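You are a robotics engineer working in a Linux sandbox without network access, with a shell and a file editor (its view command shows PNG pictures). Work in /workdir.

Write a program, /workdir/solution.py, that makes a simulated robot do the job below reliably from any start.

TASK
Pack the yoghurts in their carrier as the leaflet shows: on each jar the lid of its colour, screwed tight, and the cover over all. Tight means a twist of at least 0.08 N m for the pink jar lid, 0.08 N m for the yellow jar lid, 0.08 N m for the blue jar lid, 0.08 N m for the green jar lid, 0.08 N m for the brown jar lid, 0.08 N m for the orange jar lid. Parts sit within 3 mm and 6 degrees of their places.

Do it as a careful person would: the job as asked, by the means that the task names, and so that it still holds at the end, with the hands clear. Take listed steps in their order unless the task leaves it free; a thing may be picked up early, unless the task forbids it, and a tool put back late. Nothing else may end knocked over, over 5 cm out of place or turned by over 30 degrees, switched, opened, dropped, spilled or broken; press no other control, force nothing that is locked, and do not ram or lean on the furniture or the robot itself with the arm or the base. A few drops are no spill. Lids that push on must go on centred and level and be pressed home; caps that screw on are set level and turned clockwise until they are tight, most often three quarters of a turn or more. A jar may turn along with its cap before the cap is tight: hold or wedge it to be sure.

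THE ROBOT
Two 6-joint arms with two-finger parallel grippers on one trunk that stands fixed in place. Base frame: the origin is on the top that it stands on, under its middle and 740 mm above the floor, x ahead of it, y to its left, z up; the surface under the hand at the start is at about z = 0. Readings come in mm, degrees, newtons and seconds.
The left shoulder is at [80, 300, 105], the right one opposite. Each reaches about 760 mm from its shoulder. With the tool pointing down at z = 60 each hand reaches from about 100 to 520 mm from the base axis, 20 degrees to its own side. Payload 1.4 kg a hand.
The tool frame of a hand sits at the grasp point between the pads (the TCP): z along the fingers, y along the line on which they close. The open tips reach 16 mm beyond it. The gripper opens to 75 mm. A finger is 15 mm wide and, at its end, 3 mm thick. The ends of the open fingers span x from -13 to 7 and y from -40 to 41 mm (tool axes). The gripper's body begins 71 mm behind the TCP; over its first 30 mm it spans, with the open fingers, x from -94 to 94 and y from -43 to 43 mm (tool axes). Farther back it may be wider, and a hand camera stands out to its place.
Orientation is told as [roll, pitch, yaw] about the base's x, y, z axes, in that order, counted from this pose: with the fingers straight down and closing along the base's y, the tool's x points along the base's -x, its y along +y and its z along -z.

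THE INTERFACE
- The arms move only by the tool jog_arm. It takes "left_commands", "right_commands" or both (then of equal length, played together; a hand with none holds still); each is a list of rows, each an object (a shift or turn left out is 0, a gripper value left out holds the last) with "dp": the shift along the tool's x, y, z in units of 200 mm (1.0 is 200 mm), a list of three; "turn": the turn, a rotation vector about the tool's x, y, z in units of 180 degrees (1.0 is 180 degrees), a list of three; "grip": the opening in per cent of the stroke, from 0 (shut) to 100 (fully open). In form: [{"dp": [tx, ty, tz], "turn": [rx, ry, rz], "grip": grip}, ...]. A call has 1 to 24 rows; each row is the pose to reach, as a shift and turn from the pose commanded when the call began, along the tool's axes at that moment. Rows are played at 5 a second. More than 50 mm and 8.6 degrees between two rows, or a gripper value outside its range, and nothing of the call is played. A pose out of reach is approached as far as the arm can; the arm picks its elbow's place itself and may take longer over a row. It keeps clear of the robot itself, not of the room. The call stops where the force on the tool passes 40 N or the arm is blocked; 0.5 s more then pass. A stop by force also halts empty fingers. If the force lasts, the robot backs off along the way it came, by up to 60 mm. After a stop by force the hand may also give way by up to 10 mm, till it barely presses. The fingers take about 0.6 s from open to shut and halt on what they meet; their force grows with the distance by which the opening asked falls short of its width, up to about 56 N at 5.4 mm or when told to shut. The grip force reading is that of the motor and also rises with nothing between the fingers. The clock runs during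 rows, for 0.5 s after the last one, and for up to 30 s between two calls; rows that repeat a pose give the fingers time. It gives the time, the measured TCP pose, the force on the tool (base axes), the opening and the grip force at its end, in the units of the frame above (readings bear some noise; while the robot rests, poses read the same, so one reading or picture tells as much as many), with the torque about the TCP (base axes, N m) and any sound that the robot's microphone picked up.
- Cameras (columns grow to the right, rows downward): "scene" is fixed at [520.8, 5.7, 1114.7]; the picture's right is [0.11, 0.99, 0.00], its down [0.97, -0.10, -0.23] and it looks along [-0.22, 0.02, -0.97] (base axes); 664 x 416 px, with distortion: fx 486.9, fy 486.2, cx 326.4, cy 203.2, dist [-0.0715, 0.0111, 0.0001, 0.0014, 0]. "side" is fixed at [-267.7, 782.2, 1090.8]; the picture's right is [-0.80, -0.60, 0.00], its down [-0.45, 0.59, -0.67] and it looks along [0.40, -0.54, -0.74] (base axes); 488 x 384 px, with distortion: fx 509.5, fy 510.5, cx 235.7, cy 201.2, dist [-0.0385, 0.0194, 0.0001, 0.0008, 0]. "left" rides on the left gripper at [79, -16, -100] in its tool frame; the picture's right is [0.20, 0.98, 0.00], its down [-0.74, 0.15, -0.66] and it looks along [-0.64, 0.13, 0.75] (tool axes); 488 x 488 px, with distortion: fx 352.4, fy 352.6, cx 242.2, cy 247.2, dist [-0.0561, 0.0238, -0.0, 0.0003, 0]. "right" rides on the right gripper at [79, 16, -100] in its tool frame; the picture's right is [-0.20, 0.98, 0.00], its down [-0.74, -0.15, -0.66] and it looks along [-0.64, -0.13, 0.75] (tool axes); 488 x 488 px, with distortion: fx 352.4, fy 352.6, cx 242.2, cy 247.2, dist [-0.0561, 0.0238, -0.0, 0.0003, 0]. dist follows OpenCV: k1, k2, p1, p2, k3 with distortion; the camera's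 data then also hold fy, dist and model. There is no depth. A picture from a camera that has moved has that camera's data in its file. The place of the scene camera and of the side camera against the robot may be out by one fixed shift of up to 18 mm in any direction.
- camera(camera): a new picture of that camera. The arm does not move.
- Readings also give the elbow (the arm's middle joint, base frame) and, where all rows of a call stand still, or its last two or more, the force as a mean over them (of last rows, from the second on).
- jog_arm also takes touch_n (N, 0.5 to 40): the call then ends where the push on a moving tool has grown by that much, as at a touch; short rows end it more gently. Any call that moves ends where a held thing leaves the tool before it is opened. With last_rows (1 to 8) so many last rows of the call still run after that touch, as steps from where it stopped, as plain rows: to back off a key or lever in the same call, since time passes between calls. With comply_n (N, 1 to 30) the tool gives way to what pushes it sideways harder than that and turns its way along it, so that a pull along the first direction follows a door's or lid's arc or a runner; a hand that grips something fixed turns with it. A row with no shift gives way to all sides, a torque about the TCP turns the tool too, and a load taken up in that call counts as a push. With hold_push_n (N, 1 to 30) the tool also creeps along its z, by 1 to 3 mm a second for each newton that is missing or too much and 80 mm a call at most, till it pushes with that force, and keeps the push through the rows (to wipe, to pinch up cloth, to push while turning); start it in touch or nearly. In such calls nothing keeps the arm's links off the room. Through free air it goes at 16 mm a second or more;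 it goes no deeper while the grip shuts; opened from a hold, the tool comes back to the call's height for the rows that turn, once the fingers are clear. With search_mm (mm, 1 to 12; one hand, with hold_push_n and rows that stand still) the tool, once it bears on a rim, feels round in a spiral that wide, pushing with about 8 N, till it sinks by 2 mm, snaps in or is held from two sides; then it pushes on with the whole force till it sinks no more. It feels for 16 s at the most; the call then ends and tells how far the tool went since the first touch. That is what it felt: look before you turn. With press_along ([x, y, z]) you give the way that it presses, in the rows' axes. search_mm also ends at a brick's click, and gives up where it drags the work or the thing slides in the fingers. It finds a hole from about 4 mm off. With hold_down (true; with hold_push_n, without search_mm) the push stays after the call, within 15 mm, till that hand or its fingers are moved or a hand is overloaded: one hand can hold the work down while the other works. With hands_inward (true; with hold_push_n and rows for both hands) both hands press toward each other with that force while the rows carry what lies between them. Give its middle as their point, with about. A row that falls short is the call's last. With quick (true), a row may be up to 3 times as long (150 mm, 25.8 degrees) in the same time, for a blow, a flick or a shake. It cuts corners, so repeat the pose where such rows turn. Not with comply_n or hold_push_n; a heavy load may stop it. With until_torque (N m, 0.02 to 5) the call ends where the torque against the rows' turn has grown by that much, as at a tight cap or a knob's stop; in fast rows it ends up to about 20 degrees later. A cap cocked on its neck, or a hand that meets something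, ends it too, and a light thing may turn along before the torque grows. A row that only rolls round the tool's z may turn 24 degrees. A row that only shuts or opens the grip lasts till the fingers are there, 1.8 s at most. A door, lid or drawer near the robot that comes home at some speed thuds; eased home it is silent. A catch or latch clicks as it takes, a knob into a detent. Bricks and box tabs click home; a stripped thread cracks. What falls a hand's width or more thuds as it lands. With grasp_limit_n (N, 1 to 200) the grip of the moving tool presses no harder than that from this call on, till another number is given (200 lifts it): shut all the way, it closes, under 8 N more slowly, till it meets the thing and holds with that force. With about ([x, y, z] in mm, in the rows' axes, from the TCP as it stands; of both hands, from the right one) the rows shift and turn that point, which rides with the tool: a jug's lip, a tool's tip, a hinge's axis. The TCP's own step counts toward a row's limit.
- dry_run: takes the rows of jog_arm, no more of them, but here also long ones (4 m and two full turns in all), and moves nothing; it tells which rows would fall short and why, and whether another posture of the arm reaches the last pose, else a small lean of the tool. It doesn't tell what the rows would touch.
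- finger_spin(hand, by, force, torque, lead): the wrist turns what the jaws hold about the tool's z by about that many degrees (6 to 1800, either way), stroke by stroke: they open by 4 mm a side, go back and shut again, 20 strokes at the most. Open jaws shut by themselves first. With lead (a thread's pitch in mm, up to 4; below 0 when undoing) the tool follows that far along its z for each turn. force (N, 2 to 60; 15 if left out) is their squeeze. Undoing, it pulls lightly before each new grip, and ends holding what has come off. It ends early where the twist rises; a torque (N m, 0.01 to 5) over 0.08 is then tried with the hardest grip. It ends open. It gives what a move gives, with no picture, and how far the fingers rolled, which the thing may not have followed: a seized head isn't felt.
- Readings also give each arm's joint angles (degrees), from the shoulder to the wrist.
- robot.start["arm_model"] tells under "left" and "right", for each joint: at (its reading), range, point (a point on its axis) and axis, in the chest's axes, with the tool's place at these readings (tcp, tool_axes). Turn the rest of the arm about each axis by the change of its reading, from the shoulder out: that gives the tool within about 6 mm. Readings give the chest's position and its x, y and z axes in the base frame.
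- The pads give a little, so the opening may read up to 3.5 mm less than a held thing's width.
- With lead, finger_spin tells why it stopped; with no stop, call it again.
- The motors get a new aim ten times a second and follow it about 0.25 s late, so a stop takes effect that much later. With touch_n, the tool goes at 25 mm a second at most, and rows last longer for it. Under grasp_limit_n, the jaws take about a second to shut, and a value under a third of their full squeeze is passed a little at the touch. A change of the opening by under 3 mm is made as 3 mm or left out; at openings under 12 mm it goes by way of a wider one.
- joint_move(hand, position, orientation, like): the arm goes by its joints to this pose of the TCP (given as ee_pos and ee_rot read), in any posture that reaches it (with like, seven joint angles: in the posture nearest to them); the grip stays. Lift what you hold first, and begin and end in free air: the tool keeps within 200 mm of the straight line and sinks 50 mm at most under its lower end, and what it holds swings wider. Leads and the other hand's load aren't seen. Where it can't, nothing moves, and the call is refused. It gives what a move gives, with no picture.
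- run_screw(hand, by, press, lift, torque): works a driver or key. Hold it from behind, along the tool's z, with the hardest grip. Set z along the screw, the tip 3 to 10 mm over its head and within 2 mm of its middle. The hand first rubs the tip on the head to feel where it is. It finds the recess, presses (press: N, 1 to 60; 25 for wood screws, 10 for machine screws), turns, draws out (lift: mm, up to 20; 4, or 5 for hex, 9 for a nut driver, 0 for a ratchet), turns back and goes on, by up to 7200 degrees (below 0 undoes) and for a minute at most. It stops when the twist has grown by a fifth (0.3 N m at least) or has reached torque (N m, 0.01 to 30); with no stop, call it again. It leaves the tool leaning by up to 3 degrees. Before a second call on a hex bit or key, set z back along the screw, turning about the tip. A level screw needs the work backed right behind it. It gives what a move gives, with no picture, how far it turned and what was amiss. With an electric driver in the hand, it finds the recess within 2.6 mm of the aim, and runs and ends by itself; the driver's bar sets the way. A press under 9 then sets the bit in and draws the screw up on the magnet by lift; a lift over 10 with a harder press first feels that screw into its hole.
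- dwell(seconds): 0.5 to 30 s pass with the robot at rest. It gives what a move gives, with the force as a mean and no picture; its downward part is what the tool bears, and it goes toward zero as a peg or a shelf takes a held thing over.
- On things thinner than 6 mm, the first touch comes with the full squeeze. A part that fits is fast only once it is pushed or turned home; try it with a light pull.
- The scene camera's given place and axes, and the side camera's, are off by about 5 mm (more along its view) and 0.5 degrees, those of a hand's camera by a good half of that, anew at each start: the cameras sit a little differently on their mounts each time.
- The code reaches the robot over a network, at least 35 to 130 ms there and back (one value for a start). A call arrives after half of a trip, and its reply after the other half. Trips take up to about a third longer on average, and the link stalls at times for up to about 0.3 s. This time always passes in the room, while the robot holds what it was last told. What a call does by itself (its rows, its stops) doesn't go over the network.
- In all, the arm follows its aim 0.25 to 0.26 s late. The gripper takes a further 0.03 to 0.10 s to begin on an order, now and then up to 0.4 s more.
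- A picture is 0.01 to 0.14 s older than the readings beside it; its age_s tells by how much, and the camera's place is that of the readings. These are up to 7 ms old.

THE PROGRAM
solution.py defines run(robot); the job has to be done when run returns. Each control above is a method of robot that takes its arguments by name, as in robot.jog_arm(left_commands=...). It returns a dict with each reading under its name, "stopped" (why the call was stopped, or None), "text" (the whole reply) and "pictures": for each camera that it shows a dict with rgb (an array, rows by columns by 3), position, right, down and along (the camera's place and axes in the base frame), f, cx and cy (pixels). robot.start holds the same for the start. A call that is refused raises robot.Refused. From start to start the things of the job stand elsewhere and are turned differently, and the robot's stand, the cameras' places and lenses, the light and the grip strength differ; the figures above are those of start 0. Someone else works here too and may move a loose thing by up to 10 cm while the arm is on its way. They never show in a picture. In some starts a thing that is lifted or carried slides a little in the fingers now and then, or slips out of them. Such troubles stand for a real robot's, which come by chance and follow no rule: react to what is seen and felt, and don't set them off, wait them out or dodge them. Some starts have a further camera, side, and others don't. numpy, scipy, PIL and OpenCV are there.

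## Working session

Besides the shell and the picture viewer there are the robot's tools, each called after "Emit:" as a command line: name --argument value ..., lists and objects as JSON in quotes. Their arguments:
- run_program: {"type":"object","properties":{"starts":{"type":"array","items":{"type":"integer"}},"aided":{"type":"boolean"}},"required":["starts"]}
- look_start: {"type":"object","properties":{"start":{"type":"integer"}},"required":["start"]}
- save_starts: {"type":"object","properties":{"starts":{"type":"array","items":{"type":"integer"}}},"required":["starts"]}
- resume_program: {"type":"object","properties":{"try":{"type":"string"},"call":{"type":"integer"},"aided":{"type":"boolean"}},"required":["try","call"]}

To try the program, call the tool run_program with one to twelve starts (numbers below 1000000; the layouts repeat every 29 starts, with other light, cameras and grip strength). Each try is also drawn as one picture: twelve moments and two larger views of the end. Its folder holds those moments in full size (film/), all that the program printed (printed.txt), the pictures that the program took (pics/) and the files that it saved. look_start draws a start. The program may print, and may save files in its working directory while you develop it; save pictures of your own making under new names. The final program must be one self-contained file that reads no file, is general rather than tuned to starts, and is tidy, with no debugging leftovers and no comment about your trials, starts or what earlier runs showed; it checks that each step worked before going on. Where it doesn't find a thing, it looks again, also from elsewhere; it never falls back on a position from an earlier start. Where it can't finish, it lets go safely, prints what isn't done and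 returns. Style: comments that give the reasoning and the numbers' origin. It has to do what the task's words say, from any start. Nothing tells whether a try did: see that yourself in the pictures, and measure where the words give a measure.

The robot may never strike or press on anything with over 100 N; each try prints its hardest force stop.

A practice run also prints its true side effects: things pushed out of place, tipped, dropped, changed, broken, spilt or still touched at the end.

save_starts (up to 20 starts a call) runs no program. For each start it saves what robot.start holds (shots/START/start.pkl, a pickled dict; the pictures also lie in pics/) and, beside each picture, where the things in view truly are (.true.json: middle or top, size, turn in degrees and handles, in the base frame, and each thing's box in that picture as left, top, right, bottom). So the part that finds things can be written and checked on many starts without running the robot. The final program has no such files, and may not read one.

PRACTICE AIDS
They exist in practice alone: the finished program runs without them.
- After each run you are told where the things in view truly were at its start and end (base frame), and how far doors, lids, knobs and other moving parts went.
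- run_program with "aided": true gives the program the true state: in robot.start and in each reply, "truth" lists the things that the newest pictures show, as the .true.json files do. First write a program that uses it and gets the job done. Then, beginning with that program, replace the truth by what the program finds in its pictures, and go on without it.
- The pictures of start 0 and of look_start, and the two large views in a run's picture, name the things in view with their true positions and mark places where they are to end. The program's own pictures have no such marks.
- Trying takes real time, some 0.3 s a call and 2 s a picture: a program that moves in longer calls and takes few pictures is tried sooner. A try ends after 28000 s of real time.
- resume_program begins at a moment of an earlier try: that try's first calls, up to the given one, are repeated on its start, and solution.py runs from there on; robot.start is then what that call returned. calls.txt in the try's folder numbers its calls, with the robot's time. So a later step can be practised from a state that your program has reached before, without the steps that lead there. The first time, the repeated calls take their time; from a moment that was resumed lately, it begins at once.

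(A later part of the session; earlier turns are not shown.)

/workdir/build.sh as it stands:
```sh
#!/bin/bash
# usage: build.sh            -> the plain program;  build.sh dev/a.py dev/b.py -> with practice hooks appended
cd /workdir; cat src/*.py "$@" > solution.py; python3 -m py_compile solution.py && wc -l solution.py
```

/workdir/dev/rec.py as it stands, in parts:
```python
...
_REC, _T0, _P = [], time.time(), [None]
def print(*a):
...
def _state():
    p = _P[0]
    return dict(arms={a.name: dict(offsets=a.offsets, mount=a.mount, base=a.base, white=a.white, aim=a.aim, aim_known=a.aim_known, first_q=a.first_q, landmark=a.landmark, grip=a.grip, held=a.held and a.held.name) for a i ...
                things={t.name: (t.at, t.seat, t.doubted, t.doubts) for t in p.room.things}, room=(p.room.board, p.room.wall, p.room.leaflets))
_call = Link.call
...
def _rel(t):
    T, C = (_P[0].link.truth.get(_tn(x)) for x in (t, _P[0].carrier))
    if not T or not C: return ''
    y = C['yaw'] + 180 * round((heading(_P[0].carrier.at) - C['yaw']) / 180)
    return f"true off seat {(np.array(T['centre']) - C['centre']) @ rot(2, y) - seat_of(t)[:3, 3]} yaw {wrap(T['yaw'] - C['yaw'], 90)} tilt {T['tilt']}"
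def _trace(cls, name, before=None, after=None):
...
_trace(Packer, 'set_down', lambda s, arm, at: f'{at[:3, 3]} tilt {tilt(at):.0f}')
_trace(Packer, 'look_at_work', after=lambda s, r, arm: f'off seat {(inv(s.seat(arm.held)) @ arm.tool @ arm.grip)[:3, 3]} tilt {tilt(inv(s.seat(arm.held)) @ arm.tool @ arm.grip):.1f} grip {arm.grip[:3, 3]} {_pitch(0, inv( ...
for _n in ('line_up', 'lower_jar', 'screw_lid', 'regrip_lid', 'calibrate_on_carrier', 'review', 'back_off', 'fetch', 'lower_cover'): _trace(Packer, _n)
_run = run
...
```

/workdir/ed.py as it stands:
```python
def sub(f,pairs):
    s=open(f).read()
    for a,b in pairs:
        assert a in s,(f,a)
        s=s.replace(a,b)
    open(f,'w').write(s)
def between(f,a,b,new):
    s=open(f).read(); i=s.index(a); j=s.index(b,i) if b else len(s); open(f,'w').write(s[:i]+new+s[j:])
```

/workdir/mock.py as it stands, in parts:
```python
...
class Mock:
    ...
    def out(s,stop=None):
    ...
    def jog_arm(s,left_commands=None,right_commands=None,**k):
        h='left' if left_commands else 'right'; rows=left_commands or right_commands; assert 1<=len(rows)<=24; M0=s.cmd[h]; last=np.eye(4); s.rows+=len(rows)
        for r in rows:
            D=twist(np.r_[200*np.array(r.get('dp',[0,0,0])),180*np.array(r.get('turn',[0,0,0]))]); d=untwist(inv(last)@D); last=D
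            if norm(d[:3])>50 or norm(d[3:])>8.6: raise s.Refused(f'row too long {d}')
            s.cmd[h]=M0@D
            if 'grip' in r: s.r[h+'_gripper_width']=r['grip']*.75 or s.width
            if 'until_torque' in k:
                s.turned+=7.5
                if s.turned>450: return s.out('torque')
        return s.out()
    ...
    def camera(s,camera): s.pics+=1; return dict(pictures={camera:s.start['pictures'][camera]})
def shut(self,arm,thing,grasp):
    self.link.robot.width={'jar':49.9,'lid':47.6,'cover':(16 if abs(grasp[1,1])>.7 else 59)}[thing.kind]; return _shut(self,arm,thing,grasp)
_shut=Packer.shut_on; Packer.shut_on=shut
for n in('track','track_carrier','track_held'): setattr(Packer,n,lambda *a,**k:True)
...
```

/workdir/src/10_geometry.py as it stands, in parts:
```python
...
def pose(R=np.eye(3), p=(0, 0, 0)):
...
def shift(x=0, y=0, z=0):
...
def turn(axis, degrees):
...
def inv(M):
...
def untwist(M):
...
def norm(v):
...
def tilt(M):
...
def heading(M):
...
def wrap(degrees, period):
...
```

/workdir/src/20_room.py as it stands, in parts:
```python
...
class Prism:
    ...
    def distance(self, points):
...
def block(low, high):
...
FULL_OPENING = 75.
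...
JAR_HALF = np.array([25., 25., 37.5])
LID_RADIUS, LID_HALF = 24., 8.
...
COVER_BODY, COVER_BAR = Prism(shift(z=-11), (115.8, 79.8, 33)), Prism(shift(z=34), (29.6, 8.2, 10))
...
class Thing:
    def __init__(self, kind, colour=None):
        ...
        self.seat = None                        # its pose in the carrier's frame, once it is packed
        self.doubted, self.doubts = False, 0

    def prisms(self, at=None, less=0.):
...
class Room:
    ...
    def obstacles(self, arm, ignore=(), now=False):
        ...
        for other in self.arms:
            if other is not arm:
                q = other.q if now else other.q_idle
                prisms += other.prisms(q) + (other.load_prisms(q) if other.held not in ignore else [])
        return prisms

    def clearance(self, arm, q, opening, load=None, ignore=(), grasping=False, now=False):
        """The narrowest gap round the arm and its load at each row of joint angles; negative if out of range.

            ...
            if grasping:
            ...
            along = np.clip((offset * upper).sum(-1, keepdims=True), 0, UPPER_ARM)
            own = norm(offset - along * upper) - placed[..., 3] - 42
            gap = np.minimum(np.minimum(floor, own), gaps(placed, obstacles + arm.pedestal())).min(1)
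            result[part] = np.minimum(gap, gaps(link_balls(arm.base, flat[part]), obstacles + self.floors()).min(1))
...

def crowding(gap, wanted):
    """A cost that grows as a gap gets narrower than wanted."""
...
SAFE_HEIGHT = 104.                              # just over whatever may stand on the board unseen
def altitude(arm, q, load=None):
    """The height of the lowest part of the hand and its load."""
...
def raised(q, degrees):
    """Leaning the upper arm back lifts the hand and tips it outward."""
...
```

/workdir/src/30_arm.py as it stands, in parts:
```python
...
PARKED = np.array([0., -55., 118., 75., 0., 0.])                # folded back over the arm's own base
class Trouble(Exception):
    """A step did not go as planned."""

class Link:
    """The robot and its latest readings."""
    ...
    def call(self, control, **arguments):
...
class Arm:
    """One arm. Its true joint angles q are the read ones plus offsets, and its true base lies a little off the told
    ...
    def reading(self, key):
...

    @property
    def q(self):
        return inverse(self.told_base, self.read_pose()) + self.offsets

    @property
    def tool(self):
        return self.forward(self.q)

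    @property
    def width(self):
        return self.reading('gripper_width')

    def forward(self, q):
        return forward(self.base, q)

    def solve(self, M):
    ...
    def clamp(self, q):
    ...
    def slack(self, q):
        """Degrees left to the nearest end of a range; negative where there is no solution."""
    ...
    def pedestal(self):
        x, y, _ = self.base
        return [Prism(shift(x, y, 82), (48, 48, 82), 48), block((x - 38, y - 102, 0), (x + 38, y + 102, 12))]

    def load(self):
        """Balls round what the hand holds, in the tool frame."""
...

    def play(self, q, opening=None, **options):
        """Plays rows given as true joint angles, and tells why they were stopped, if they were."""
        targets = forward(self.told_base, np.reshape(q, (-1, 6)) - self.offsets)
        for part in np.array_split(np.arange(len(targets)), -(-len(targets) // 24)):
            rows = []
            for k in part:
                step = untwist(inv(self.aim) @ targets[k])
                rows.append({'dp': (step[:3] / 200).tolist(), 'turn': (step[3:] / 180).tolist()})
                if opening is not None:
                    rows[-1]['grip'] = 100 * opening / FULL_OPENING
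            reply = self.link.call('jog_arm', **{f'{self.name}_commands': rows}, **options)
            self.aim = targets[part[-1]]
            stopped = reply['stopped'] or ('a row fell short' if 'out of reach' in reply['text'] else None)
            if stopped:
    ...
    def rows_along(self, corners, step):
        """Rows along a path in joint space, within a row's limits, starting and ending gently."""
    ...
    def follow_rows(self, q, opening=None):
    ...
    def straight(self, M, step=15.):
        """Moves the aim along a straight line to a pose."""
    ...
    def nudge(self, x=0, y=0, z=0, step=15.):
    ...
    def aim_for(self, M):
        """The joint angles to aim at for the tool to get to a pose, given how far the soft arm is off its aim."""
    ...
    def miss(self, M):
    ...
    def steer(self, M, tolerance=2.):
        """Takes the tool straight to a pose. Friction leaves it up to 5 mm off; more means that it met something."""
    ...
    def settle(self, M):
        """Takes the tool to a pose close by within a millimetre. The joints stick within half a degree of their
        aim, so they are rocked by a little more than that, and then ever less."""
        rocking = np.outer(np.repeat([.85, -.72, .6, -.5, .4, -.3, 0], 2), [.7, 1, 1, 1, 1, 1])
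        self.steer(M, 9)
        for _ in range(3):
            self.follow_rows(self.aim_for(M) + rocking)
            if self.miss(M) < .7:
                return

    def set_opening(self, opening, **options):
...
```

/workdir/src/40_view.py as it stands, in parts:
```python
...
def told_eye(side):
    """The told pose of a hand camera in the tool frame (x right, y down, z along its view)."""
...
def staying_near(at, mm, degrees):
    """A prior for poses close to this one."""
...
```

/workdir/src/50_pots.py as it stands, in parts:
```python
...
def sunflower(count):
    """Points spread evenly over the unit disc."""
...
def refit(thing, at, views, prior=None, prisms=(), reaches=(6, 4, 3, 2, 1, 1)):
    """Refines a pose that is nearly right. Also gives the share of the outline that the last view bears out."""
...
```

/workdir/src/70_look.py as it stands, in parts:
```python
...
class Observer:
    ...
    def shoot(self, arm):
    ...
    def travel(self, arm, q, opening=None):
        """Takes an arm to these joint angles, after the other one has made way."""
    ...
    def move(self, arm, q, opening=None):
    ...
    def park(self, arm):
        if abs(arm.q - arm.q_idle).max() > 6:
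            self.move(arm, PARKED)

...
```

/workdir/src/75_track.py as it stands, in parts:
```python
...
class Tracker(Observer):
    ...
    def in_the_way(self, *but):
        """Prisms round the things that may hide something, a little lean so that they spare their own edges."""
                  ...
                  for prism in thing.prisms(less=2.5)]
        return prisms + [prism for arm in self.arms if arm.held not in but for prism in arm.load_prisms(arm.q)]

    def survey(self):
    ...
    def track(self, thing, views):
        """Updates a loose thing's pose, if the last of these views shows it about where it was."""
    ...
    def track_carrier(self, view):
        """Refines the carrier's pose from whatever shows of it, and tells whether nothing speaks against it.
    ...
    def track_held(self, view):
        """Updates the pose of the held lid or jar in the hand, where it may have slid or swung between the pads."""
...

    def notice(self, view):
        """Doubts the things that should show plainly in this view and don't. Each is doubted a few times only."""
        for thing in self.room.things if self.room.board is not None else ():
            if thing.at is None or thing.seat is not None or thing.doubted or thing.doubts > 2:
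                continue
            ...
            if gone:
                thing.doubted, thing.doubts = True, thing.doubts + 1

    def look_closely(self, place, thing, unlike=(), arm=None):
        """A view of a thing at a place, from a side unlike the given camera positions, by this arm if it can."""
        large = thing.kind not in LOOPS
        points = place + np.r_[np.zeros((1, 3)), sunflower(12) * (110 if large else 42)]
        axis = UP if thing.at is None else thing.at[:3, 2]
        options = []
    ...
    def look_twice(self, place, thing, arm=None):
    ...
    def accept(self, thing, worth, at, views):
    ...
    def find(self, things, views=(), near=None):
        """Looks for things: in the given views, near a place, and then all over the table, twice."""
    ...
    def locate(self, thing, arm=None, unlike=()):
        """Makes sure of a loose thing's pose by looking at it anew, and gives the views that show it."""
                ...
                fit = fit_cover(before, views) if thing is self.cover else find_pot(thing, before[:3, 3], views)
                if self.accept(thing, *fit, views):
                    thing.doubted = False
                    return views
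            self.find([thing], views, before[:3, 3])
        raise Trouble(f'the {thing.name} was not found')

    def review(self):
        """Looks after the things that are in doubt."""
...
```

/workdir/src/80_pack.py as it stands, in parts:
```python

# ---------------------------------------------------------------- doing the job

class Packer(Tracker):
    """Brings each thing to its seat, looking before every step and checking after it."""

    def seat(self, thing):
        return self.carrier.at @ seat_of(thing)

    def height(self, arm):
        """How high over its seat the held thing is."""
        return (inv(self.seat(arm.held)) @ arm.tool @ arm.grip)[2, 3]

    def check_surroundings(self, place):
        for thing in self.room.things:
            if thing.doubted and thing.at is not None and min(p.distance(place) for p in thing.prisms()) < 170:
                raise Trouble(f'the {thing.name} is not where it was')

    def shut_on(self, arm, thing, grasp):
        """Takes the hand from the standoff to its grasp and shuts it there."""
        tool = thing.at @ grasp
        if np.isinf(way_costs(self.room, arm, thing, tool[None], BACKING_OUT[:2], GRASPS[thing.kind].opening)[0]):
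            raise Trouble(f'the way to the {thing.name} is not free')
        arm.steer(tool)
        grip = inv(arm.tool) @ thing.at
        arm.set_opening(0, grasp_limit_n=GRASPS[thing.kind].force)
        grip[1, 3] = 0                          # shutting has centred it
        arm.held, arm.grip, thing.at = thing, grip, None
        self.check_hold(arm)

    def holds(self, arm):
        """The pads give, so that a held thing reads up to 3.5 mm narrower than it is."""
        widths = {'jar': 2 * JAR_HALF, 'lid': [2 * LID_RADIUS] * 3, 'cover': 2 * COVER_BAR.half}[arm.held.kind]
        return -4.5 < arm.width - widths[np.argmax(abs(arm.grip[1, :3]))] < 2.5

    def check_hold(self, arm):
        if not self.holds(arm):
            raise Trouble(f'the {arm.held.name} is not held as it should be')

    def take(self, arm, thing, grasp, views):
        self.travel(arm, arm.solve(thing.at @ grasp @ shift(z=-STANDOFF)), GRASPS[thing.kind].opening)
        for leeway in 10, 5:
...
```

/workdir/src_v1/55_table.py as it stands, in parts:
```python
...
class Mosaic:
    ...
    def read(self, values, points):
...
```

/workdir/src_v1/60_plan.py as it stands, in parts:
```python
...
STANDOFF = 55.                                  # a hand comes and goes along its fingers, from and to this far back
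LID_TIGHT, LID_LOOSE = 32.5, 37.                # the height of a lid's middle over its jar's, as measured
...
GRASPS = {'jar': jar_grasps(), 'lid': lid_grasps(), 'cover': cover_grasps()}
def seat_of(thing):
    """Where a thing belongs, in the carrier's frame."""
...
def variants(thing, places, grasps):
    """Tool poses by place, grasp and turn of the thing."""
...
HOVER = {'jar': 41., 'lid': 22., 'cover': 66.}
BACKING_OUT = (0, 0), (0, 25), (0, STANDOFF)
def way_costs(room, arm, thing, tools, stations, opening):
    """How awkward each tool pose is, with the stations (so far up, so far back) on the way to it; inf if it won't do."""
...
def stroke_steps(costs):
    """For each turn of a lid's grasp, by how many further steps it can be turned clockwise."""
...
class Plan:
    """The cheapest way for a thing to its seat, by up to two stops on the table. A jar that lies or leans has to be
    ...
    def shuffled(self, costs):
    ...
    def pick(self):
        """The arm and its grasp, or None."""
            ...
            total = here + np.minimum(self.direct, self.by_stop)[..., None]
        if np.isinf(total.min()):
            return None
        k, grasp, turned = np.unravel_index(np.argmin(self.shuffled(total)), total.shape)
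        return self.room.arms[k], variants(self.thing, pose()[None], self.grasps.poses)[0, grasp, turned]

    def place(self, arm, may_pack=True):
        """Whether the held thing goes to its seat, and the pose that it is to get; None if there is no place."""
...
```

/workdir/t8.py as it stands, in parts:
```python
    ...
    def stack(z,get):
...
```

```bash
cd /workdir && python3 - <<'E'
from ed import *
sub('src/20_room.py',[
("""        self.doubted, self.doubts = False, 0
""","""        self.turned, self.tight = 0., False     # for a lid on its jar
        self.doubted, self.doubts = False, 0

    @property
    def done(self):
        return self.tight if self.kind == 'lid' else self.seat is not None

    def doubt(self):
        \"\"\"Marks it for a fresh look. If two of those found it where it was, it is just hard to see.\"\"\"
        if self.doubts < 2:
            self.doubted, self.doubts = True, self.doubts + 1
"""),
("""            if other is not arm:
                q = other.q if now else other.q_idle
                prisms +=""","""            for q in [] if other is arm else [other.q] if now else other.idle_postures():
                prisms +="""),
("""            own = norm(offset - along * upper) - placed[..., 3] - 42
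""","""            own = norm(offset - along * upper) - placed[..., 3] - np.interp(along[..., 0], (0, 60), (52, 42))
"""),
])
sub('src/30_arm.py',[
("block((x - 38, y - 102, 0), (x + 38, y + 102, 12))","block((x - 46, y - 110, 0), (x + 46, y + 110, 20))"),
("""    @property
    def q_idle(self):
        \"\"\"Where the arm is while the other one works. With the cover it stays, to be looked at.\"\"\"
        return self.q if self.held and self.held.kind == 'cover' else PARKED
""","""    @property
    def parked(self):
        return abs(self.q - PARKED).max() < 6

    @property
    def has_cover(self):
        return self.held is not None and self.held.kind == 'cover'

    def idle_postures(self):
        \"\"\"Where the arm is while the other one works. With the cover it stays to be looked at, and then sinks.\"\"\"
        if not self.has_cover:
            return [PARKED]
        return [q for q in self.solve(shift(z=[0, -40, -80]) @ self.tool) if np.isfinite(q).all()]
"""),
("""    def play(self, q, opening=None, **options):
        \"\"\"Plays rows given as true joint angles, and tells why they were stopped, if they were.\"\"\"
        targets = forward(self.told_base, np.reshape(q, (-1, 6)) - self.offsets)
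        for part in np.array_split(np.arange(len(targets)), -(-len(targets) // 24)):
            rows = []
            for k in part:
                step = untwist(inv(self.aim) @ targets[k])
                rows.append({'dp': (step[:3] / 200).tolist(), 'turn': (step[3:] / 180).tolist()})
                if opening is not None:
                    rows[-1]['grip'] = 100 * opening / FULL_OPENING
            reply = self.link.call('jog_arm', **{f'{self.name}_commands': rows}, **options)
            self.aim = targets[part[-1]]
""","""    def commands(self, q, opening):
        steps = [untwist(step) for step in inv(self.aim) @ forward(self.told_base, q - self.offsets)]
        grip = {} if opening is None else {'grip': 100 * opening / FULL_OPENING}
        return {f'{self.name}_commands': [{'dp': (step[:3] / 200).tolist(), 'turn': (step[3:] / 180).tolist(), **grip}
                                          for step in steps]}

    def would_go(self, poses, opening):
        \"\"\"The robot keeps a margin round itself that only it knows exactly.\"\"\"
        q = self.solve(poses)
        return 'body' not in self.link.call('dry_run', **self.commands(np.r_[raised(q[0], [20, 10]), q], opening))['text']

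    def play(self, q, opening=None, **options):
        \"\"\"Plays rows given as true joint angles, and tells why they were stopped, if they were.\"\"\"
        for part in np.array_split(q, -(-len(q) // 24)):
            reply = self.link.call('jog_arm', **self.commands(part, opening), **options)
            self.aim = forward(self.told_base, part[-1] - self.offsets)
"""),
("""        rocking = np.outer(np.repeat([.85, -.72, .6, -.5, .4, -.3, 0], 2), [.7, 1, 1, 1, 1, 1])
        self.steer(M, 9)
        for _ in range(3):
            self.follow_rows(self.aim_for(M) + rocking)
            if self.miss(M) < .7:
                return
""","""        if self.miss(M) > 9 or norm(untwist(inv(self.tool) @ M)[3:]) > 4:
            self.steer(M, 9)
        for _ in range(3):
            self.follow_rows(self.aim_for(M) + rocking([.85, -.72, .6, -.5, .4, -.3, 0]))
            if self.miss(M) < 1:
                return

    def glide(self, poses):
        \"\"\"Takes the settled tool slowly through poses close by. Rocked by as much as they stick, the joints don't lag.\"\"\"
        corners = np.array([self.q_aim] + [self.aim_for(M) for M in poses])
        rows = np.stack([np.interp(np.arange(1, 25), np.linspace(0, 22, len(corners)), joint) for joint in corners.T], 1)
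        self.follow_rows(rows + rocking([*np.resize([.55, -.55], 11), 0]))
"""),
("""class Link:""","""def rocking(degrees):
    \"\"\"Offsets from the aim for all joints. Each lasts two rows, as the motors follow a quarter second late.\"\"\"
    return np.outer(np.repeat(degrees, 2), [.7, 1, 1, 1, 1, 1])


class Link:"""),
])
sub('src/70_look.py',[
("""        if abs(arm.q - arm.q_idle).max() > 6:
""","""        if not arm.parked and not arm.has_cover:
"""),
])
sub('src/75_track.py',[
("""        \"\"\"Doubts the things that should show plainly in this view and don't. Each is doubted a few times only.\"\"\"""",
 """        \"\"\"Doubts the things that should show plainly in this view and don't.\"\"\""""),
("thing.doubted or thing.doubts > 2:","thing.doubted or thing.doubts > 1:"),
("                thing.doubted, thing.doubts = True, thing.doubts + 1\n","                thing.doubt()\n"),
("""        points = place + np.r_[np.zeros((1, 3)), sunflower(12) * (110 if large else 42)]
""","""        points = sunflower(12) * 125 + np.outer(np.resize([-35, 35], 12), UP) if large else sunflower(12) * 42
        points = place + np.r_[np.zeros((1, 3)), points]
"""),
("""    def notice(self, view):""","""    def track_cover(self, view, guess):
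        \"\"\"The pose of the cover over the carrier, or None. The guess rests on the other arm's calibration.\"\"\"
        at, share = refit(self.cover, guess, [view], staying_near(guess, 5, 2.5), self.in_the_way(self.cover),
                          (10, 7, 4, 2.5, 1.5, 1.5))
        return at if share > .45 else None

    def notice(self, view):"""),
("""                if self.accept(thing, *fit, views):
                    thing.doubted = False
                    return views
            self.find([thing], views, before[:3, 3])
""","""                if self.accept(thing, *fit, views):
                    thing.doubted = False
                    thing.doubts *= norm((thing.at - before)[:3, 3]) < 15
                    return views
            self.find([thing], views, before[:3, 3])
"""),
])
sub('src/60_plan.py',[
("""        if np.isinf(total.min()):
            return None
        k, grasp, turned = np.unravel_index(np.argmin(self.shuffled(total)), total.shape)
        return self.room.arms[k], variants(self.thing, pose()[None], self.grasps.poses)[0, grasp, turned]
""","""        order = np.argsort(self.shuffled(total), None)[:min(np.isfinite(total).sum(), 30)]
        for k, grasp, turned in zip(*np.unravel_index(order, total.shape)):
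            arm, grasp = self.room.arms[k], variants(self.thing, pose()[None], self.grasps.poses)[0, grasp, turned]
            if norm(self.thing.at[:2, 3] - arm.base[:2]) > 260 or arm.would_go(
                    self.thing.at @ grasp @ shift(z=[-STANDOFF, -25, 3]), self.grasps.opening):
                return arm, grasp
        return None
"""),
])
open('src/80_pack.py','w').write('''

# ---------------------------------------------------------------- doing the job

RIM = {'jar': 30., 'lid': 10.5, 'cover': 8.}    # how high over its seat each kind stands if it misses the opening
ENTRY = {'jar': 18., 'lid': 0., 'cover': -4.}   # the height first aimed at: the soft arm then pushes with 5 N at most
STUCK = {'jar': 25., 'lid': 7.5, 'cover': 3.5}  # a lid that has gone over the neck rests on the thread, at 4.5
TIGHTENING = .15                                # N m; the task asks for 0.08, and the reading is rough
THREAD, PITCH = 455., 4.                        # as measured: a lid is tight after so many degrees; mm a turn
STROKE_ROW = 7.5


class Packer(Tracker):
    """Brings each thing to its seat, looking before every step and checking after it."""

    def seat(self, thing):
        return self.carrier.at @ seat_of(thing)

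    def height(self, arm):
        """How high over its seat the held thing is."""
        return (inv(self.seat(arm.held)) @ arm.tool @ arm.grip)[2, 3]

    def is_seated(self, thing, at):
        """The task allows 3 mm; a thing that is not home is off by much more than that, or leans."""
        off = inv(self.seat(thing)) @ at
        return norm(off[:2, 3]) < 8 and off[2, 3] < (6 if thing.kind == 'jar' else 3) and \\
            tilt(off) < (8 if thing.kind == 'jar' else 1.5)

    def check_surroundings(self, place):
        for thing in self.room.things:
            if thing.doubted and thing.at is not None and min(p.distance(place) for p in thing.prisms()) < 170:
                raise Trouble(f'the {thing.name} is not where it was')

    def check_carrier(self, view):
        if not self.track_carrier(view):
            self.carrier.doubt()
        if self.carrier.doubted:
            raise Trouble('the carrier is not where it was')

    def holder(self, thing):
        return next((arm for arm in self.arms if arm.held is thing), None)

    def holds(self, arm):
        """The pads give, so that a held thing reads up to 3.5 mm narrower than it is."""
        widths = {'jar': 2 * JAR_HALF, 'lid': [2 * LID_RADIUS] * 3, 'cover': 2 * COVER_BAR.half}[arm.held.kind]
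        return -4.5 < arm.width - widths[np.argmax(abs(arm.grip[1, :3]))] < 2.5

    def check_hold(self, arm):
        if not self.holds(arm):
            raise Trouble(f'the {arm.held.name} is not held as it should be')

    def shut(self, arm, thing):
        grip = inv(arm.tool) @ thing.at
        arm.set_opening(0, grasp_limit_n=GRASPS[thing.kind].force)
        grip[1, 3] = 0                          # shutting has centred it
        arm.held, arm.grip, thing.at = thing, grip, None
        self.check_hold(arm)

    def grasp(self, arm, thing, grasp):
        """Takes the hand from the standoff to its grasp and shuts it there."""
        tool = thing.at @ grasp
        if np.isinf(way_costs(self.room, arm, thing, tool[None], BACKING_OUT[:2], GRASPS[thing.kind].opening)[0]):
            raise Trouble(f'the way to the {thing.name} is not free')
        arm.steer(tool)
        self.shut(arm, thing)

    def take(self, arm, thing, grasp, views):
        self.travel(arm, arm.solve(thing.at @ grasp @ shift(z=-STANDOFF)), GRASPS[thing.kind].opening)
        for leeway in 10, 5:
            before, views = thing.at, views + [self.shoot(arm)]
            if not self.track(thing, views) or norm((thing.at - before)[:3, 3]) > leeway:
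                thing.doubt()
            self.check_surroundings(before[:3, 3])
            arm.steer(thing.at @ grasp @ shift(z=-30), 4)
        self.grasp(arm, thing, grasp)
        if thing is self.cover:
            arm.nudge(z=50, step=8)
        else:
            arm.nudge(z=12, step=6)
            arm.straight(arm.forward(arm.q_aim) @ shift(z=12 - STANDOFF))
        self.check_hold(arm)
        if thing is not self.cover:
            self.track_held(self.shoot(arm))

    def let_go(self, arm, opening):
        """Eases the strain in the soft arm first, or the hand would jump as it opens."""
        thing = arm.held
        at = arm.tool @ arm.grip
        arm.straight(arm.tool)
        arm.set_opening(opening)
        arm.held, thing.at, thing.doubts = None, at, 0
        arm.straight(arm.tool @ shift(z=-STANDOFF))

    def set_down(self, arm, at):
        thing, tool = arm.held, at @ inv(arm.grip)
        self.travel(arm, arm.solve(shift(z=8) @ tool @ shift(z=10 - STANDOFF)))
        self.check_hold(arm)
        if thing is not self.cover:
            self.track_held(self.shoot(arm))
        self.check_surroundings(at[:3, 3])
        arm.steer(shift(z=10) @ at @ inv(arm.grip))
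        arm.nudge(z=-20 if thing.kind == 'jar' else -16, step=5)        # a jar's weight has to leave the arm too
        self.let_go(arm, GRASPS[thing.kind].opening)
        thing.at = at

    def watch_cover(self, holder, guess):
        """The cover fills the picture of the hand that holds it, so the other arm looks at it and the carrier."""
        watcher = next(arm for arm in self.arms if arm is not holder)
        views = [] if watcher.parked else [self.shoot(watcher)]
        tried = []
        for _ in range(3):
            for view in views or self.look_closely(self.seat(self.cover)[:3, 3], self.cover, tried, watcher):
                self.check_carrier(view)
                at = self.track_cover(view, guess)
                if at is not None:
                    return at
                tried.append(view.at[:3, 3])
            views = []
        raise Trouble('the cover was not seen over the carrier')

    def look_at_work(self, arm):
        """One picture shows both the held thing and the carrier, so that the errors of the arm that takes it cancel."""
        self.check_hold(arm)
        if arm.has_cover:
            arm.grip = inv(arm.tool) @ self.watch_cover(arm, arm.tool @ arm.grip)
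        else:
            view = self.shoot(arm)
            self.track_held(view)
            self.check_carrier(view)

    def over_seat(self, arm, turned, height):
        """The tool's pose when it holds its thing so high over the seat, and turned so far against it."""
        return self.seat(arm.held) @ shift(z=height) @ turn(2, turned) @ inv(arm.grip)

    def approach(self, arm, turned):
        """Brings the held thing over its seat, with a look at the carrier from a safe height first."""
        hover = HOVER[arm.held.kind]
        lookouts = raised(arm.solve(self.over_seat(arm, turned, hover)), np.arange(2, 24, 2))
        good = (altitude(arm, lookouts, arm.load()) > SAFE_HEIGHT + 4) & (arm.slack(lookouts) > 0)
        self.travel(arm, lookouts[np.argmax(good)])
        self.look_at_work(arm)
        self.move(arm, arm.solve(self.over_seat(arm, turned, hover)))
        self.line_up(arm, turned, hover)

    def line_up(self, arm, turned, height):
        """What is left after this is small enough to be put right on the way down."""
        for _ in range(3):
            arm.settle(self.over_seat(arm, turned, height))
            self.look_at_work(arm)
            off = untwist(inv(self.over_seat(arm, turned, height) @ arm.grip) @ arm.tool @ arm.grip)
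            if norm(off[:2]) < 3 and norm(off[3:]) < 2:
                return

    def sink(self, arm, turned, height):
        arm.glide([self.over_seat(arm, turned, z) for z in np.linspace(self.height(arm), height, 4)])

    def feel_round(self, arm):
        """Rubs the thing round on the rim. The circles are wide, as friction keeps it some 5 mm behind its aim."""
        share = np.arange(1, 49) / 48
        radius, way = 10 * np.sin(np.pi * share), 4 * 2 * np.pi * share
        middle = pose(p=(arm.tool @ arm.grip)[:3, 3])
        moves = shift(radius * np.cos(way), radius * np.sin(way)) @ turn(2, .25 * radius * np.sin(2.5 * way))
        q = arm.solve(middle @ moves @ inv(middle) @ arm.forward(arm.q_aim))
        if np.isfinite(q).all():
            arm.follow_rows(arm.clamp(q))

    def insert(self, arm, turned):
        thing = arm.held
        self.sink(arm, turned, ENTRY[thing.kind])
        if self.height(arm) > STUCK[thing.kind]:
            self.feel_round(arm)
        if self.height(arm) > STUCK[thing.kind]:
            raise Trouble(f'the {thing.name} stands on the rim')

    def seat_jar(self, arm, turned):
        jar = arm.held
        self.insert(arm, turned)
        arm.nudge(z=-self.height(arm) - 6, step=5)
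        if self.height(arm) > 5:
            raise Trouble(f'the {jar.name} sticks in its pocket')
        self.let_go(arm, 62)
        view = self.shoot(arm)
        self.track_carrier(view)
        jar.at = self.seat(jar) @ turn(2, turned)
        if refit(jar, jar.at, [view], staying_near(jar.at, 1.5, 1), self.in_the_way(jar), (3, 2, 1))[1] < .4:
            jar.doubted = True
            raise Trouble(f'the {jar.name} is not seen in its pocket')
        jar.seat = seat_of(jar)

    def seat_cover(self, arm, turned):
        self.sink(arm, turned, RIM['cover'] + 8)
        self.line_up(arm, turned, RIM['cover'] + 8)
        self.insert(arm, turned)
        self.look_at_work(arm)
        if not self.is_seated(self.cover, arm.tool @ arm.grip):
            raise Trouble('the cover is not down on the carrier')
        self.let_go(arm, FULL_OPENING)
        self.cover.at = self.watch_cover(arm, self.cover.at)
        if not self.is_seated(self.cover, self.cover.at):
            raise Trouble('the cover did not stay down')
        self.cover.seat = seat_of(self.cover)

    def arc(self, arm, lid, start, angles):
        """Joint angles that take the tool from a pose clockwise round a lid's axis, as far as there is room."""
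        seat = self.seat(lid)
        tools = seat @ turn(2, -angles) @ shift(z=-PITCH / 360 * angles) @ inv(seat) @ start
        gap = self.room.clearance(arm, arm.solve(shift(z=3) @ tools), GRASPS['lid'].opening,
                                  ignore=[lid, self.jars[lid.colour]])
        q = arm.solve(tools)
        return q[np.cumprod((gap > 1.5) & (arm.slack(q) > 0) & (arm.slack(arm.solve(tools @ shift(z=-STANDOFF))) > 0)) > 0]

    def stroke(self, arm):
        """The rows of a clockwise stroke that pushes lightly on the held lid."""
        seat = self.seat(arm.held)
        start = inv(seat) @ arm.tool
        start[:3, 3] -= (*(start @ arm.grip)[:2, 3], 3)
        return self.arc(arm, arm.held, seat @ start, STROKE_ROW * np.arange(1, 25))

    def swing_back(self, arm):
        """Opens the fingers, goes back round the lid and takes it again."""
        lid, grasp = arm.held, inv(arm.grip)
        middle = inv(self.seat(lid)) @ arm.tool @ arm.grip
        lid.at = self.seat(lid) @ shift(z=middle[2, 3]) @ turn(2, heading(middle))
        count = int(np.clip((THREAD - lid.turned + 60) / STROKE_ROW, 8, 24))
        q = self.arc(arm, lid, lid.at @ grasp, -STROKE_ROW * np.arange(count + 1))
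        arm.held = None
        arm.set_opening(GRASPS['lid'].opening)
        if len(q) < 5:
            raise Trouble(f'there is no room to turn the {lid.name}')
        lid.at = lid.at @ turn(2, STROKE_ROW * (len(q) - 1))
        arm.follow_rows(q)
        arm.steer(lid.at @ grasp, 2.5)
        self.shut(arm, lid)

    def tighten(self, arm):
        """Turns the lid until it stalls twice in a row. The wrist's friction can feign one stop, and a lid that
        stalls well before the thread's end has to do so again in a fresh grip."""
        lid, stalls = arm.held, 0
        for _ in range(24):
            if len(self.stroke(arm)) < 4 or stalls > 1:
                self.swing_back(arm)
            q, before = self.stroke(arm), arm.tool
            if not len(q):
                break
            stopped = arm.play(q, until_torque=TIGHTENING)
            angle = wrap(-heading(arm.tool @ inv(before)) - 90, 360) + 90
            lid.turned += angle
            self.check_hold(arm)
            stalls = 0 if not stopped or 'torque' not in stopped else stalls + 1 if angle < 12 else 1
            if stalls > (1 if lid.turned > THREAD - 50 else 3):
                lid.tight = True
                return self.let_go(arm, GRASPS['lid'].opening)
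            if lid.turned > 2 * THREAD:
                lid.seat, lid.turned = None, 0.
                raise Trouble(f'the {lid.name} does not catch on its thread')
        raise Trouble(f'the {lid.name} does not get tight')

    def seat_lid(self, arm, turned):
        self.insert(arm, turned)
        arm.held.seat = seat_of(arm.held)
        self.tighten(arm)

    def regrip_lid(self, lid):
        """Takes a lid that is on its jar in the way that allows the longest stroke."""
        options, grasps = [], GRASPS['lid']
        for arm in self.arms:
            costs = way_costs(self.room, arm, lid, variants(lid, self.seat(lid)[None], grasps.poses)[0], BACKING_OUT,
                              grasps.opening)
            costs += grasps.costs[:, None] + 4 * crowding(stroke_steps(costs), 12) + arm.parked
            grasp, turned = np.unravel_index(np.argmin(costs), costs.shape)
            options.append((costs.min(), arm, variants(lid, pose()[None], grasps.poses)[0, grasp, turned]))
        _, arm, grasp = min(options, key=lambda option: option[0])
        self.travel(arm, arm.solve(self.seat(lid) @ grasp @ shift(z=-STANDOFF)), grasps.opening)
        self.check_carrier(self.shoot(arm))
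        lid.at = self.seat(lid) @ shift(z=max(1 - lid.turned / THREAD, 0) * (LID_LOOSE - LID_TIGHT))
        self.grasp(arm, lid, grasp)
        return arm

    def fetch(self, thing, setbacks):
        """Takes a thing from where it lies, and gives the plan for it; None if it proves to be packed already."""
        if thing.at is None or thing.doubted:
            self.locate(thing)
        if thing.kind != 'lid' and self.is_seated(thing, thing.at):
            thing.seat = seat_of(thing)
            return None
        plan = Plan(self.room, thing, self.seat(thing), setbacks)
        arm, grasp = plan.pick() or (None, None)
        camera = [] if arm is None else [(thing.at @ grasp @ shift(z=-STANDOFF) @ told_eye(arm.side))[:3, 3]]
        views = self.locate(thing, arm, camera)
        choice = plan.pick()
        if choice is None:
            raise Trouble(f'there is no way to take the {thing.name}')
        self.take(choice[0], thing, choice[1], views)
        return plan

    def deliver(self, arm, plan, may_pack):
        thing, choice = arm.held, plan.place(arm, may_pack)
        if choice is None:
            raise Trouble(f'there is no place for the {thing.name}')
        packs, at = choice
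        if not packs:
            return self.set_down(arm, at)
        turned = heading(inv(self.seat(thing)) @ at)
        self.approach(arm, turned)
        {'jar': self.seat_jar, 'lid': self.seat_lid, 'cover': self.seat_cover}[thing.kind](arm, turned)

    def back_off(self):
        """After trouble each hand rises. It first lets go of a lid that is on its thread, which would take the jar
        along, and of a thing that it has lost."""
        for arm in self.arms:
            thing = arm.held
            if thing and (thing.seat is not None or not self.holds(arm)):
                arm.held, thing.at, thing.doubted = None, arm.tool @ arm.grip, thing.seat is None
                arm.set_opening(min(max(arm.width + 12, 62), FULL_OPENING))
            start = arm.tool
            if altitude(arm, arm.q, arm.load()) < SAFE_HEIGHT:
                for up, back in ([(66, 0)] if arm.has_cover else []) + (
                        [(40, 0), (25, 20), (0, 40)] if arm.held else [(0, 45), (20, 25), (30, 0)]):
                    way = shift(z=up) @ start @ shift(z=-back)
                    if arm.slack(arm.solve(way)) > 0:
                        arm.play(arm.rows_along([arm.q_aim, arm.solve(start), *arm.solve(
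                            shift(z=up * np.array([.3, .6, 1])) @ start @ shift(z=-back * np.array([.3, .6, 1])))], 12))
                        break

    def pack(self, thing):
        setbacks = misses = 0
        for _ in range(14):
            try:
                self.review()
                if thing.seat is not None:
                    self.tighten(self.regrip_lid(thing))
                elif self.holder(thing):
                    misses += 1
                    self.deliver(self.holder(thing), Plan(self.room, thing, self.seat(thing), setbacks), misses < 3)
                else:
                    plan, misses = self.fetch(thing, setbacks), 0
                    if plan:
                        self.deliver(self.holder(thing), plan, True)
            except Trouble as trouble:
                print(trouble)
                setbacks += 1
                self.back_off()
            if thing.done:
                self.carrier.doubts = 0
                return True
        return False


def run(robot):
    packer = Packer(robot)
    packer.survey()
    for thing in (*packer.jars.values(), *packer.lids.values(), packer.cover):
        packer.pack(thing)
    for arm in packer.arms:
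        packer.park(arm)
''')
sub('dev/rec.py',[
("things={t.name: (t.at, t.seat, t.doubted, t.doubts) for","things={t.name: (t.at, t.seat, t.doubted, t.doubts) for"),
("for _n in ('line_up', 'lower_jar', 'screw_lid', 'regrip_lid', 'calibrate_on_carrier', 'review', 'back_off', 'fetch', 'lower_cover'): _trace(Packer, _n)",
"""for _n in ('line_up', 'approach', 'seat_jar', 'seat_lid', 'seat_cover', 'tighten', 'swing_back', 'regrip_lid', 'calibrate_on_carrier', 'review', 'back_off', 'fetch', 'watch_cover'): _trace(Packer, _n)
_hd = lambda s, arm: (lambda o: f'at {o[:3, 3]} tilt {tilt(o):.1f} yaw {wrap(heading(o), 90):.1f} F {arm.reading("ft_force")}')(inv(s.seat(arm.held)) @ arm.tool @ arm.grip)
_trace(Packer, 'sink', after=lambda s, r, arm, *a: _hd(s, arm))
_trace(Packer, 'feel_round', after=lambda s, r, arm, *a: _hd(s, arm))
_play = Arm.play
def _rec_play(self, q, opening=None, **o):
    b = self.tool; r = _play(self, q, opening, **o)
    if 'until_torque' in o: print('   stroke', len(q), 'turned', -heading(self.tool @ inv(b)), 'before', self.held.turned, (r or '')[:18], 'h', _P[0].height(self), self.reading('wrist_torque'), 'w', self.width)
    return r
Arm.play = _rec_play"""),
("yaw {wrap(T['yaw'] - C['yaw'], 90)} tilt","yaw {wrap(T['yaw'] - C['yaw'], 90):.0f} tilt"),
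("tilt {tilt(inv(s.seat(arm.held)) @ arm.tool @ arm.grip):.1f} grip","tilt {tilt(inv(s.seat(arm.held)) @ arm.tool @ arm.grip):.1f} yaw {wrap(heading(inv(s.seat(arm.held)) @ arm.tool @ arm.grip), 90):.1f} grip"),
])
open('dev/data.py','w').write('''
def _run(robot):
    p = Packer(robot); p.survey()
    for t in p.jars.values():
        if t.at is not None:
            p.link.tag = 'close ' + t.colour
            try: p.look_twice(t.at[:3, 3], t)
            except Trouble as e: print(e)
    p.link.tag = ''
    for t in p.room.things: t.doubted = t.doubted and t.kind in ('cover', 'carrier')
    _in = Packer.insert
    def insert(self, arm, turned):
        rng = np.random.default_rng(int(p.link.readings['time'] * 10))
        for size in 0, 2.5, 5:
            a = rng.uniform(0, 6.28); off = shift(size * np.cos(a), size * np.sin(a)) @ turn(2, size * rng.choice([-.2, .2]))
            print('TEST offset', untwist(off))
            g = arm.grip; arm.grip = g @ turn(2, -turned) @ inv(off) @ turn(2, turned)
            self.sink(arm, turned, ENTRY['cover']); arm.grip = g
            h = self.height(arm); self.look_at_work(arm); arm.grip = g
            if h > STUCK['cover']:
                self.feel_round(arm); self.look_at_work(arm); arm.grip = g
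            arm.nudge(z=16 - ENTRY['cover'], step=5); self.line_up(arm, turned, 16)
        Packer.insert = _in
        _in(self, arm, turned)
    Packer.insert = insert
    p.pack(p.cover)
''')
E
grep -n "q_idle" src/*.py; sed -i "s/'lower_cover'/'seat_cover'/" mock.py; ./build.sh dev/rec.py dev/data.py; python3 - <<'E'
import re
s=open('/workdir/mock.py').read()
s=s.replace("_shut=Packer.shut_on; Packer.shut_on=shut","_shut=Packer.shut; Packer.shut=shut; Packer.track_cover=lambda s,v,g:g; Mock.dry_run=lambda s,**k:dict(text='')")
s=s.replace("""def shut(self,arm,thing,grasp):
    self.link""","""def shut(self,arm,thing):
    grasp=inv(thing.at)@arm.tool; self.link""").replace("return _shut(self,arm,thing,grasp)","return _shut(self,arm,thing)")
s=s.replace("if s.turned>450: return s.out('torque')","if s.turned>450: return s.out('torque')")
s=s.replace("    return p\n","    for a in p.arms: a.landmark=p.carrier.at\n    return p\n")
open('/workdir/mock.py','w').write(s)
E
timeout 500 python3 mock.py 0 3 5 9
```

```text
2508 solution.py
0 pi:l45>(265,370,t0)l-15 ye:r-45 bl:l-30 gr:r-45 br:l-15 or:r0 pi:r-40[ pink lid does not get tight] ye:r-30 bl:r-20 gr:r-40[o room to turn the green lid] br:r-20 or:r-10 C:l-30 | 9s
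3 pi:l-15 ye:r-45 bl:l-45 gr:r-45 br:r-15 or:r0 pi:l-40 ye:r0>(115,-80,t0)l-20 bl:r-20 gr:r-50[o room to turn the green lid] br:r-50 or:r-10 C:l-24 | 7s
5 pi:l0 ye:r-45 bl:l-15 gr:r-15 br:l-15 or:r-45 pi:l-20 ye:l-10 bl:l-40[ blue lid does not get tight] gr:r-50>(240,245,t0)l-10 br:r-20 or:l-30 C:l-24 | 9s
9 pi:l90>(340,95,t90)l-60 ye:l-45 bl:r-45 gr:l-45 br:l15 or:r-45 pi:r0>(115,-80,t0)l-30[he right arm has no free way]l-30 ye:l-40 bl:l-40 gr:r-50[o room to turn the green lid] br:r-50 or:r-30 C:l-30 | 13s
```

```bash
cd /workdir && python3 - <<'E'
from ed import *
sub('src/80_pack.py',[
("""        lid.at = self.seat(lid) @ shift(z=middle[2, 3]) @ turn(2, heading(middle))
        count = int(np.clip((THREAD - lid.turned + 60) / STROKE_ROW, 8, 24))
        q = self.arc(arm, lid, lid.at @ grasp, -STROKE_ROW * np.arange(count + 1))
""","""        expected = thread_height(lid)
        lid.at = self.seat(lid) @ shift(z=np.clip(middle[2, 3], expected - 2, expected + 2)) @ turn(2, heading(middle))
        count = int(np.clip((THREAD - lid.turned + 60) / STROKE_ROW, 8, 24))
        q = self.arc(arm, lid, lid.at @ grasp, -STROKE_ROW * np.arange(1, count + 1))
"""),
("""        if len(q) < 5:
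""","""        if len(q) < 4:
"""),
("STROKE_ROW * (len(q) - 1))\n        arm.follow_rows(q)","STROKE_ROW * len(q))\n        arm.follow_rows(q)"),
("shift(z=max(1 - lid.turned / THREAD, 0) * (LID_LOOSE - LID_TIGHT))","shift(z=thread_height(lid))"),
("""

class Packer(""","""

def thread_height(lid):
    return max(1 - lid.turned / THREAD, 0) * (LID_LOOSE - LID_TIGHT)


class Packer("""),
("""        tools = seat @ turn(2, -angles) @ shift(z=-PITCH / 360 * angles) @ inv(seat) @ start
        gap = self.room.clearance(arm, arm.solve(shift(z=3) @ tools), GRASPS['lid'].opening,
                                  ignore=[lid, self.jars[lid.colour]])
        q = arm.solve(tools)
        return q[np.cumprod((gap > 1.5) & (arm.slack(q) > 0) & (arm.slack(arm.solve(tools @ shift(z=-STANDOFF))) > 0)) > 0]
""","""        tools = seat @ turn(2, -angles) @ inv(seat) @ start
        q = arm.solve(tools)
        gap = self.room.clearance(arm, q, GRASPS['lid'].opening, ignore=[lid, self.jars[lid.colour]])
        return q[np.cumprod((gap > 0) & (arm.slack(arm.solve(tools @ shift(z=-STANDOFF))) > -1)) > 0]
"""),
("""        \"\"\"The rows of a clockwise stroke that pushes lightly on the held lid.\"\"\"""",
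 """        \"\"\"The rows of a clockwise stroke. It aims 3 mm low, to push lightly and to follow the lid down its thread.\"\"\""""),
("THREAD, PITCH = 455., 4.                        # as measured: a lid is tight after so many degrees; mm a turn","THREAD = 455.                                   # as measured, a lid gets tight after so many degrees"),
])
s=open('mock.py').read()
s=s.replace("""                s.turned+=7.5
""","""                s.turned+=7.5; s.cmd[h][2,3]=M0[2,3]-.08*len(rows)*.5
""").replace("if s.turned>450: return s.out('torque')","if s.turned>450: s.cmd[h]=prev; return s.out('torque')").replace("            s.cmd[h]=M0@D\n","            prev=s.cmd[h]; s.cmd[h]=M0@D\n")
open('mock.py','w').write(s)
E
./build.sh dev/rec.py dev/data.py; timeout 500 python3 mock.py 0 3 5 9
```

```text
2512 solution.py
0 pi:l45>(265,370,t0)l-15 ye:r-45 bl:l-30 gr:r-45 br:l-15 or:r0 pi:r-40 ye:r-30 bl:r-20 gr:r-40 br:r-20 or:r-10 C:l-30 | 9s
3 pi:l-15 ye:r-45 bl:l-45 gr:r-45 br:r-15 or:r0 pi:l-40 ye:r0>(115,-80,t0)l-20 bl:r-20 gr:r-50 br:r-50 or:r-10 C:l-24 | 9s
5 pi:l0 ye:r-45 bl:l-15 gr:r-15 br:l-15 or:r-45 pi:l-20 ye:l-10 bl:l-40 gr:r-50>(240,245,t0)l-10 br:r-20 or:l-30 C:l-24[he right arm has no free way] | 10s
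9 pi:l90>(340,95,t90)l-60 ye:l-45 bl:r-45 gr:l-45 br:l15 or:r-45 pi:r0>(115,-80,t0)l-30[he right arm has no free way]l-30 ye:l-40 bl:l-40 gr:r-50 br:r-50 or:r-30 C:l-30 | 13s
```

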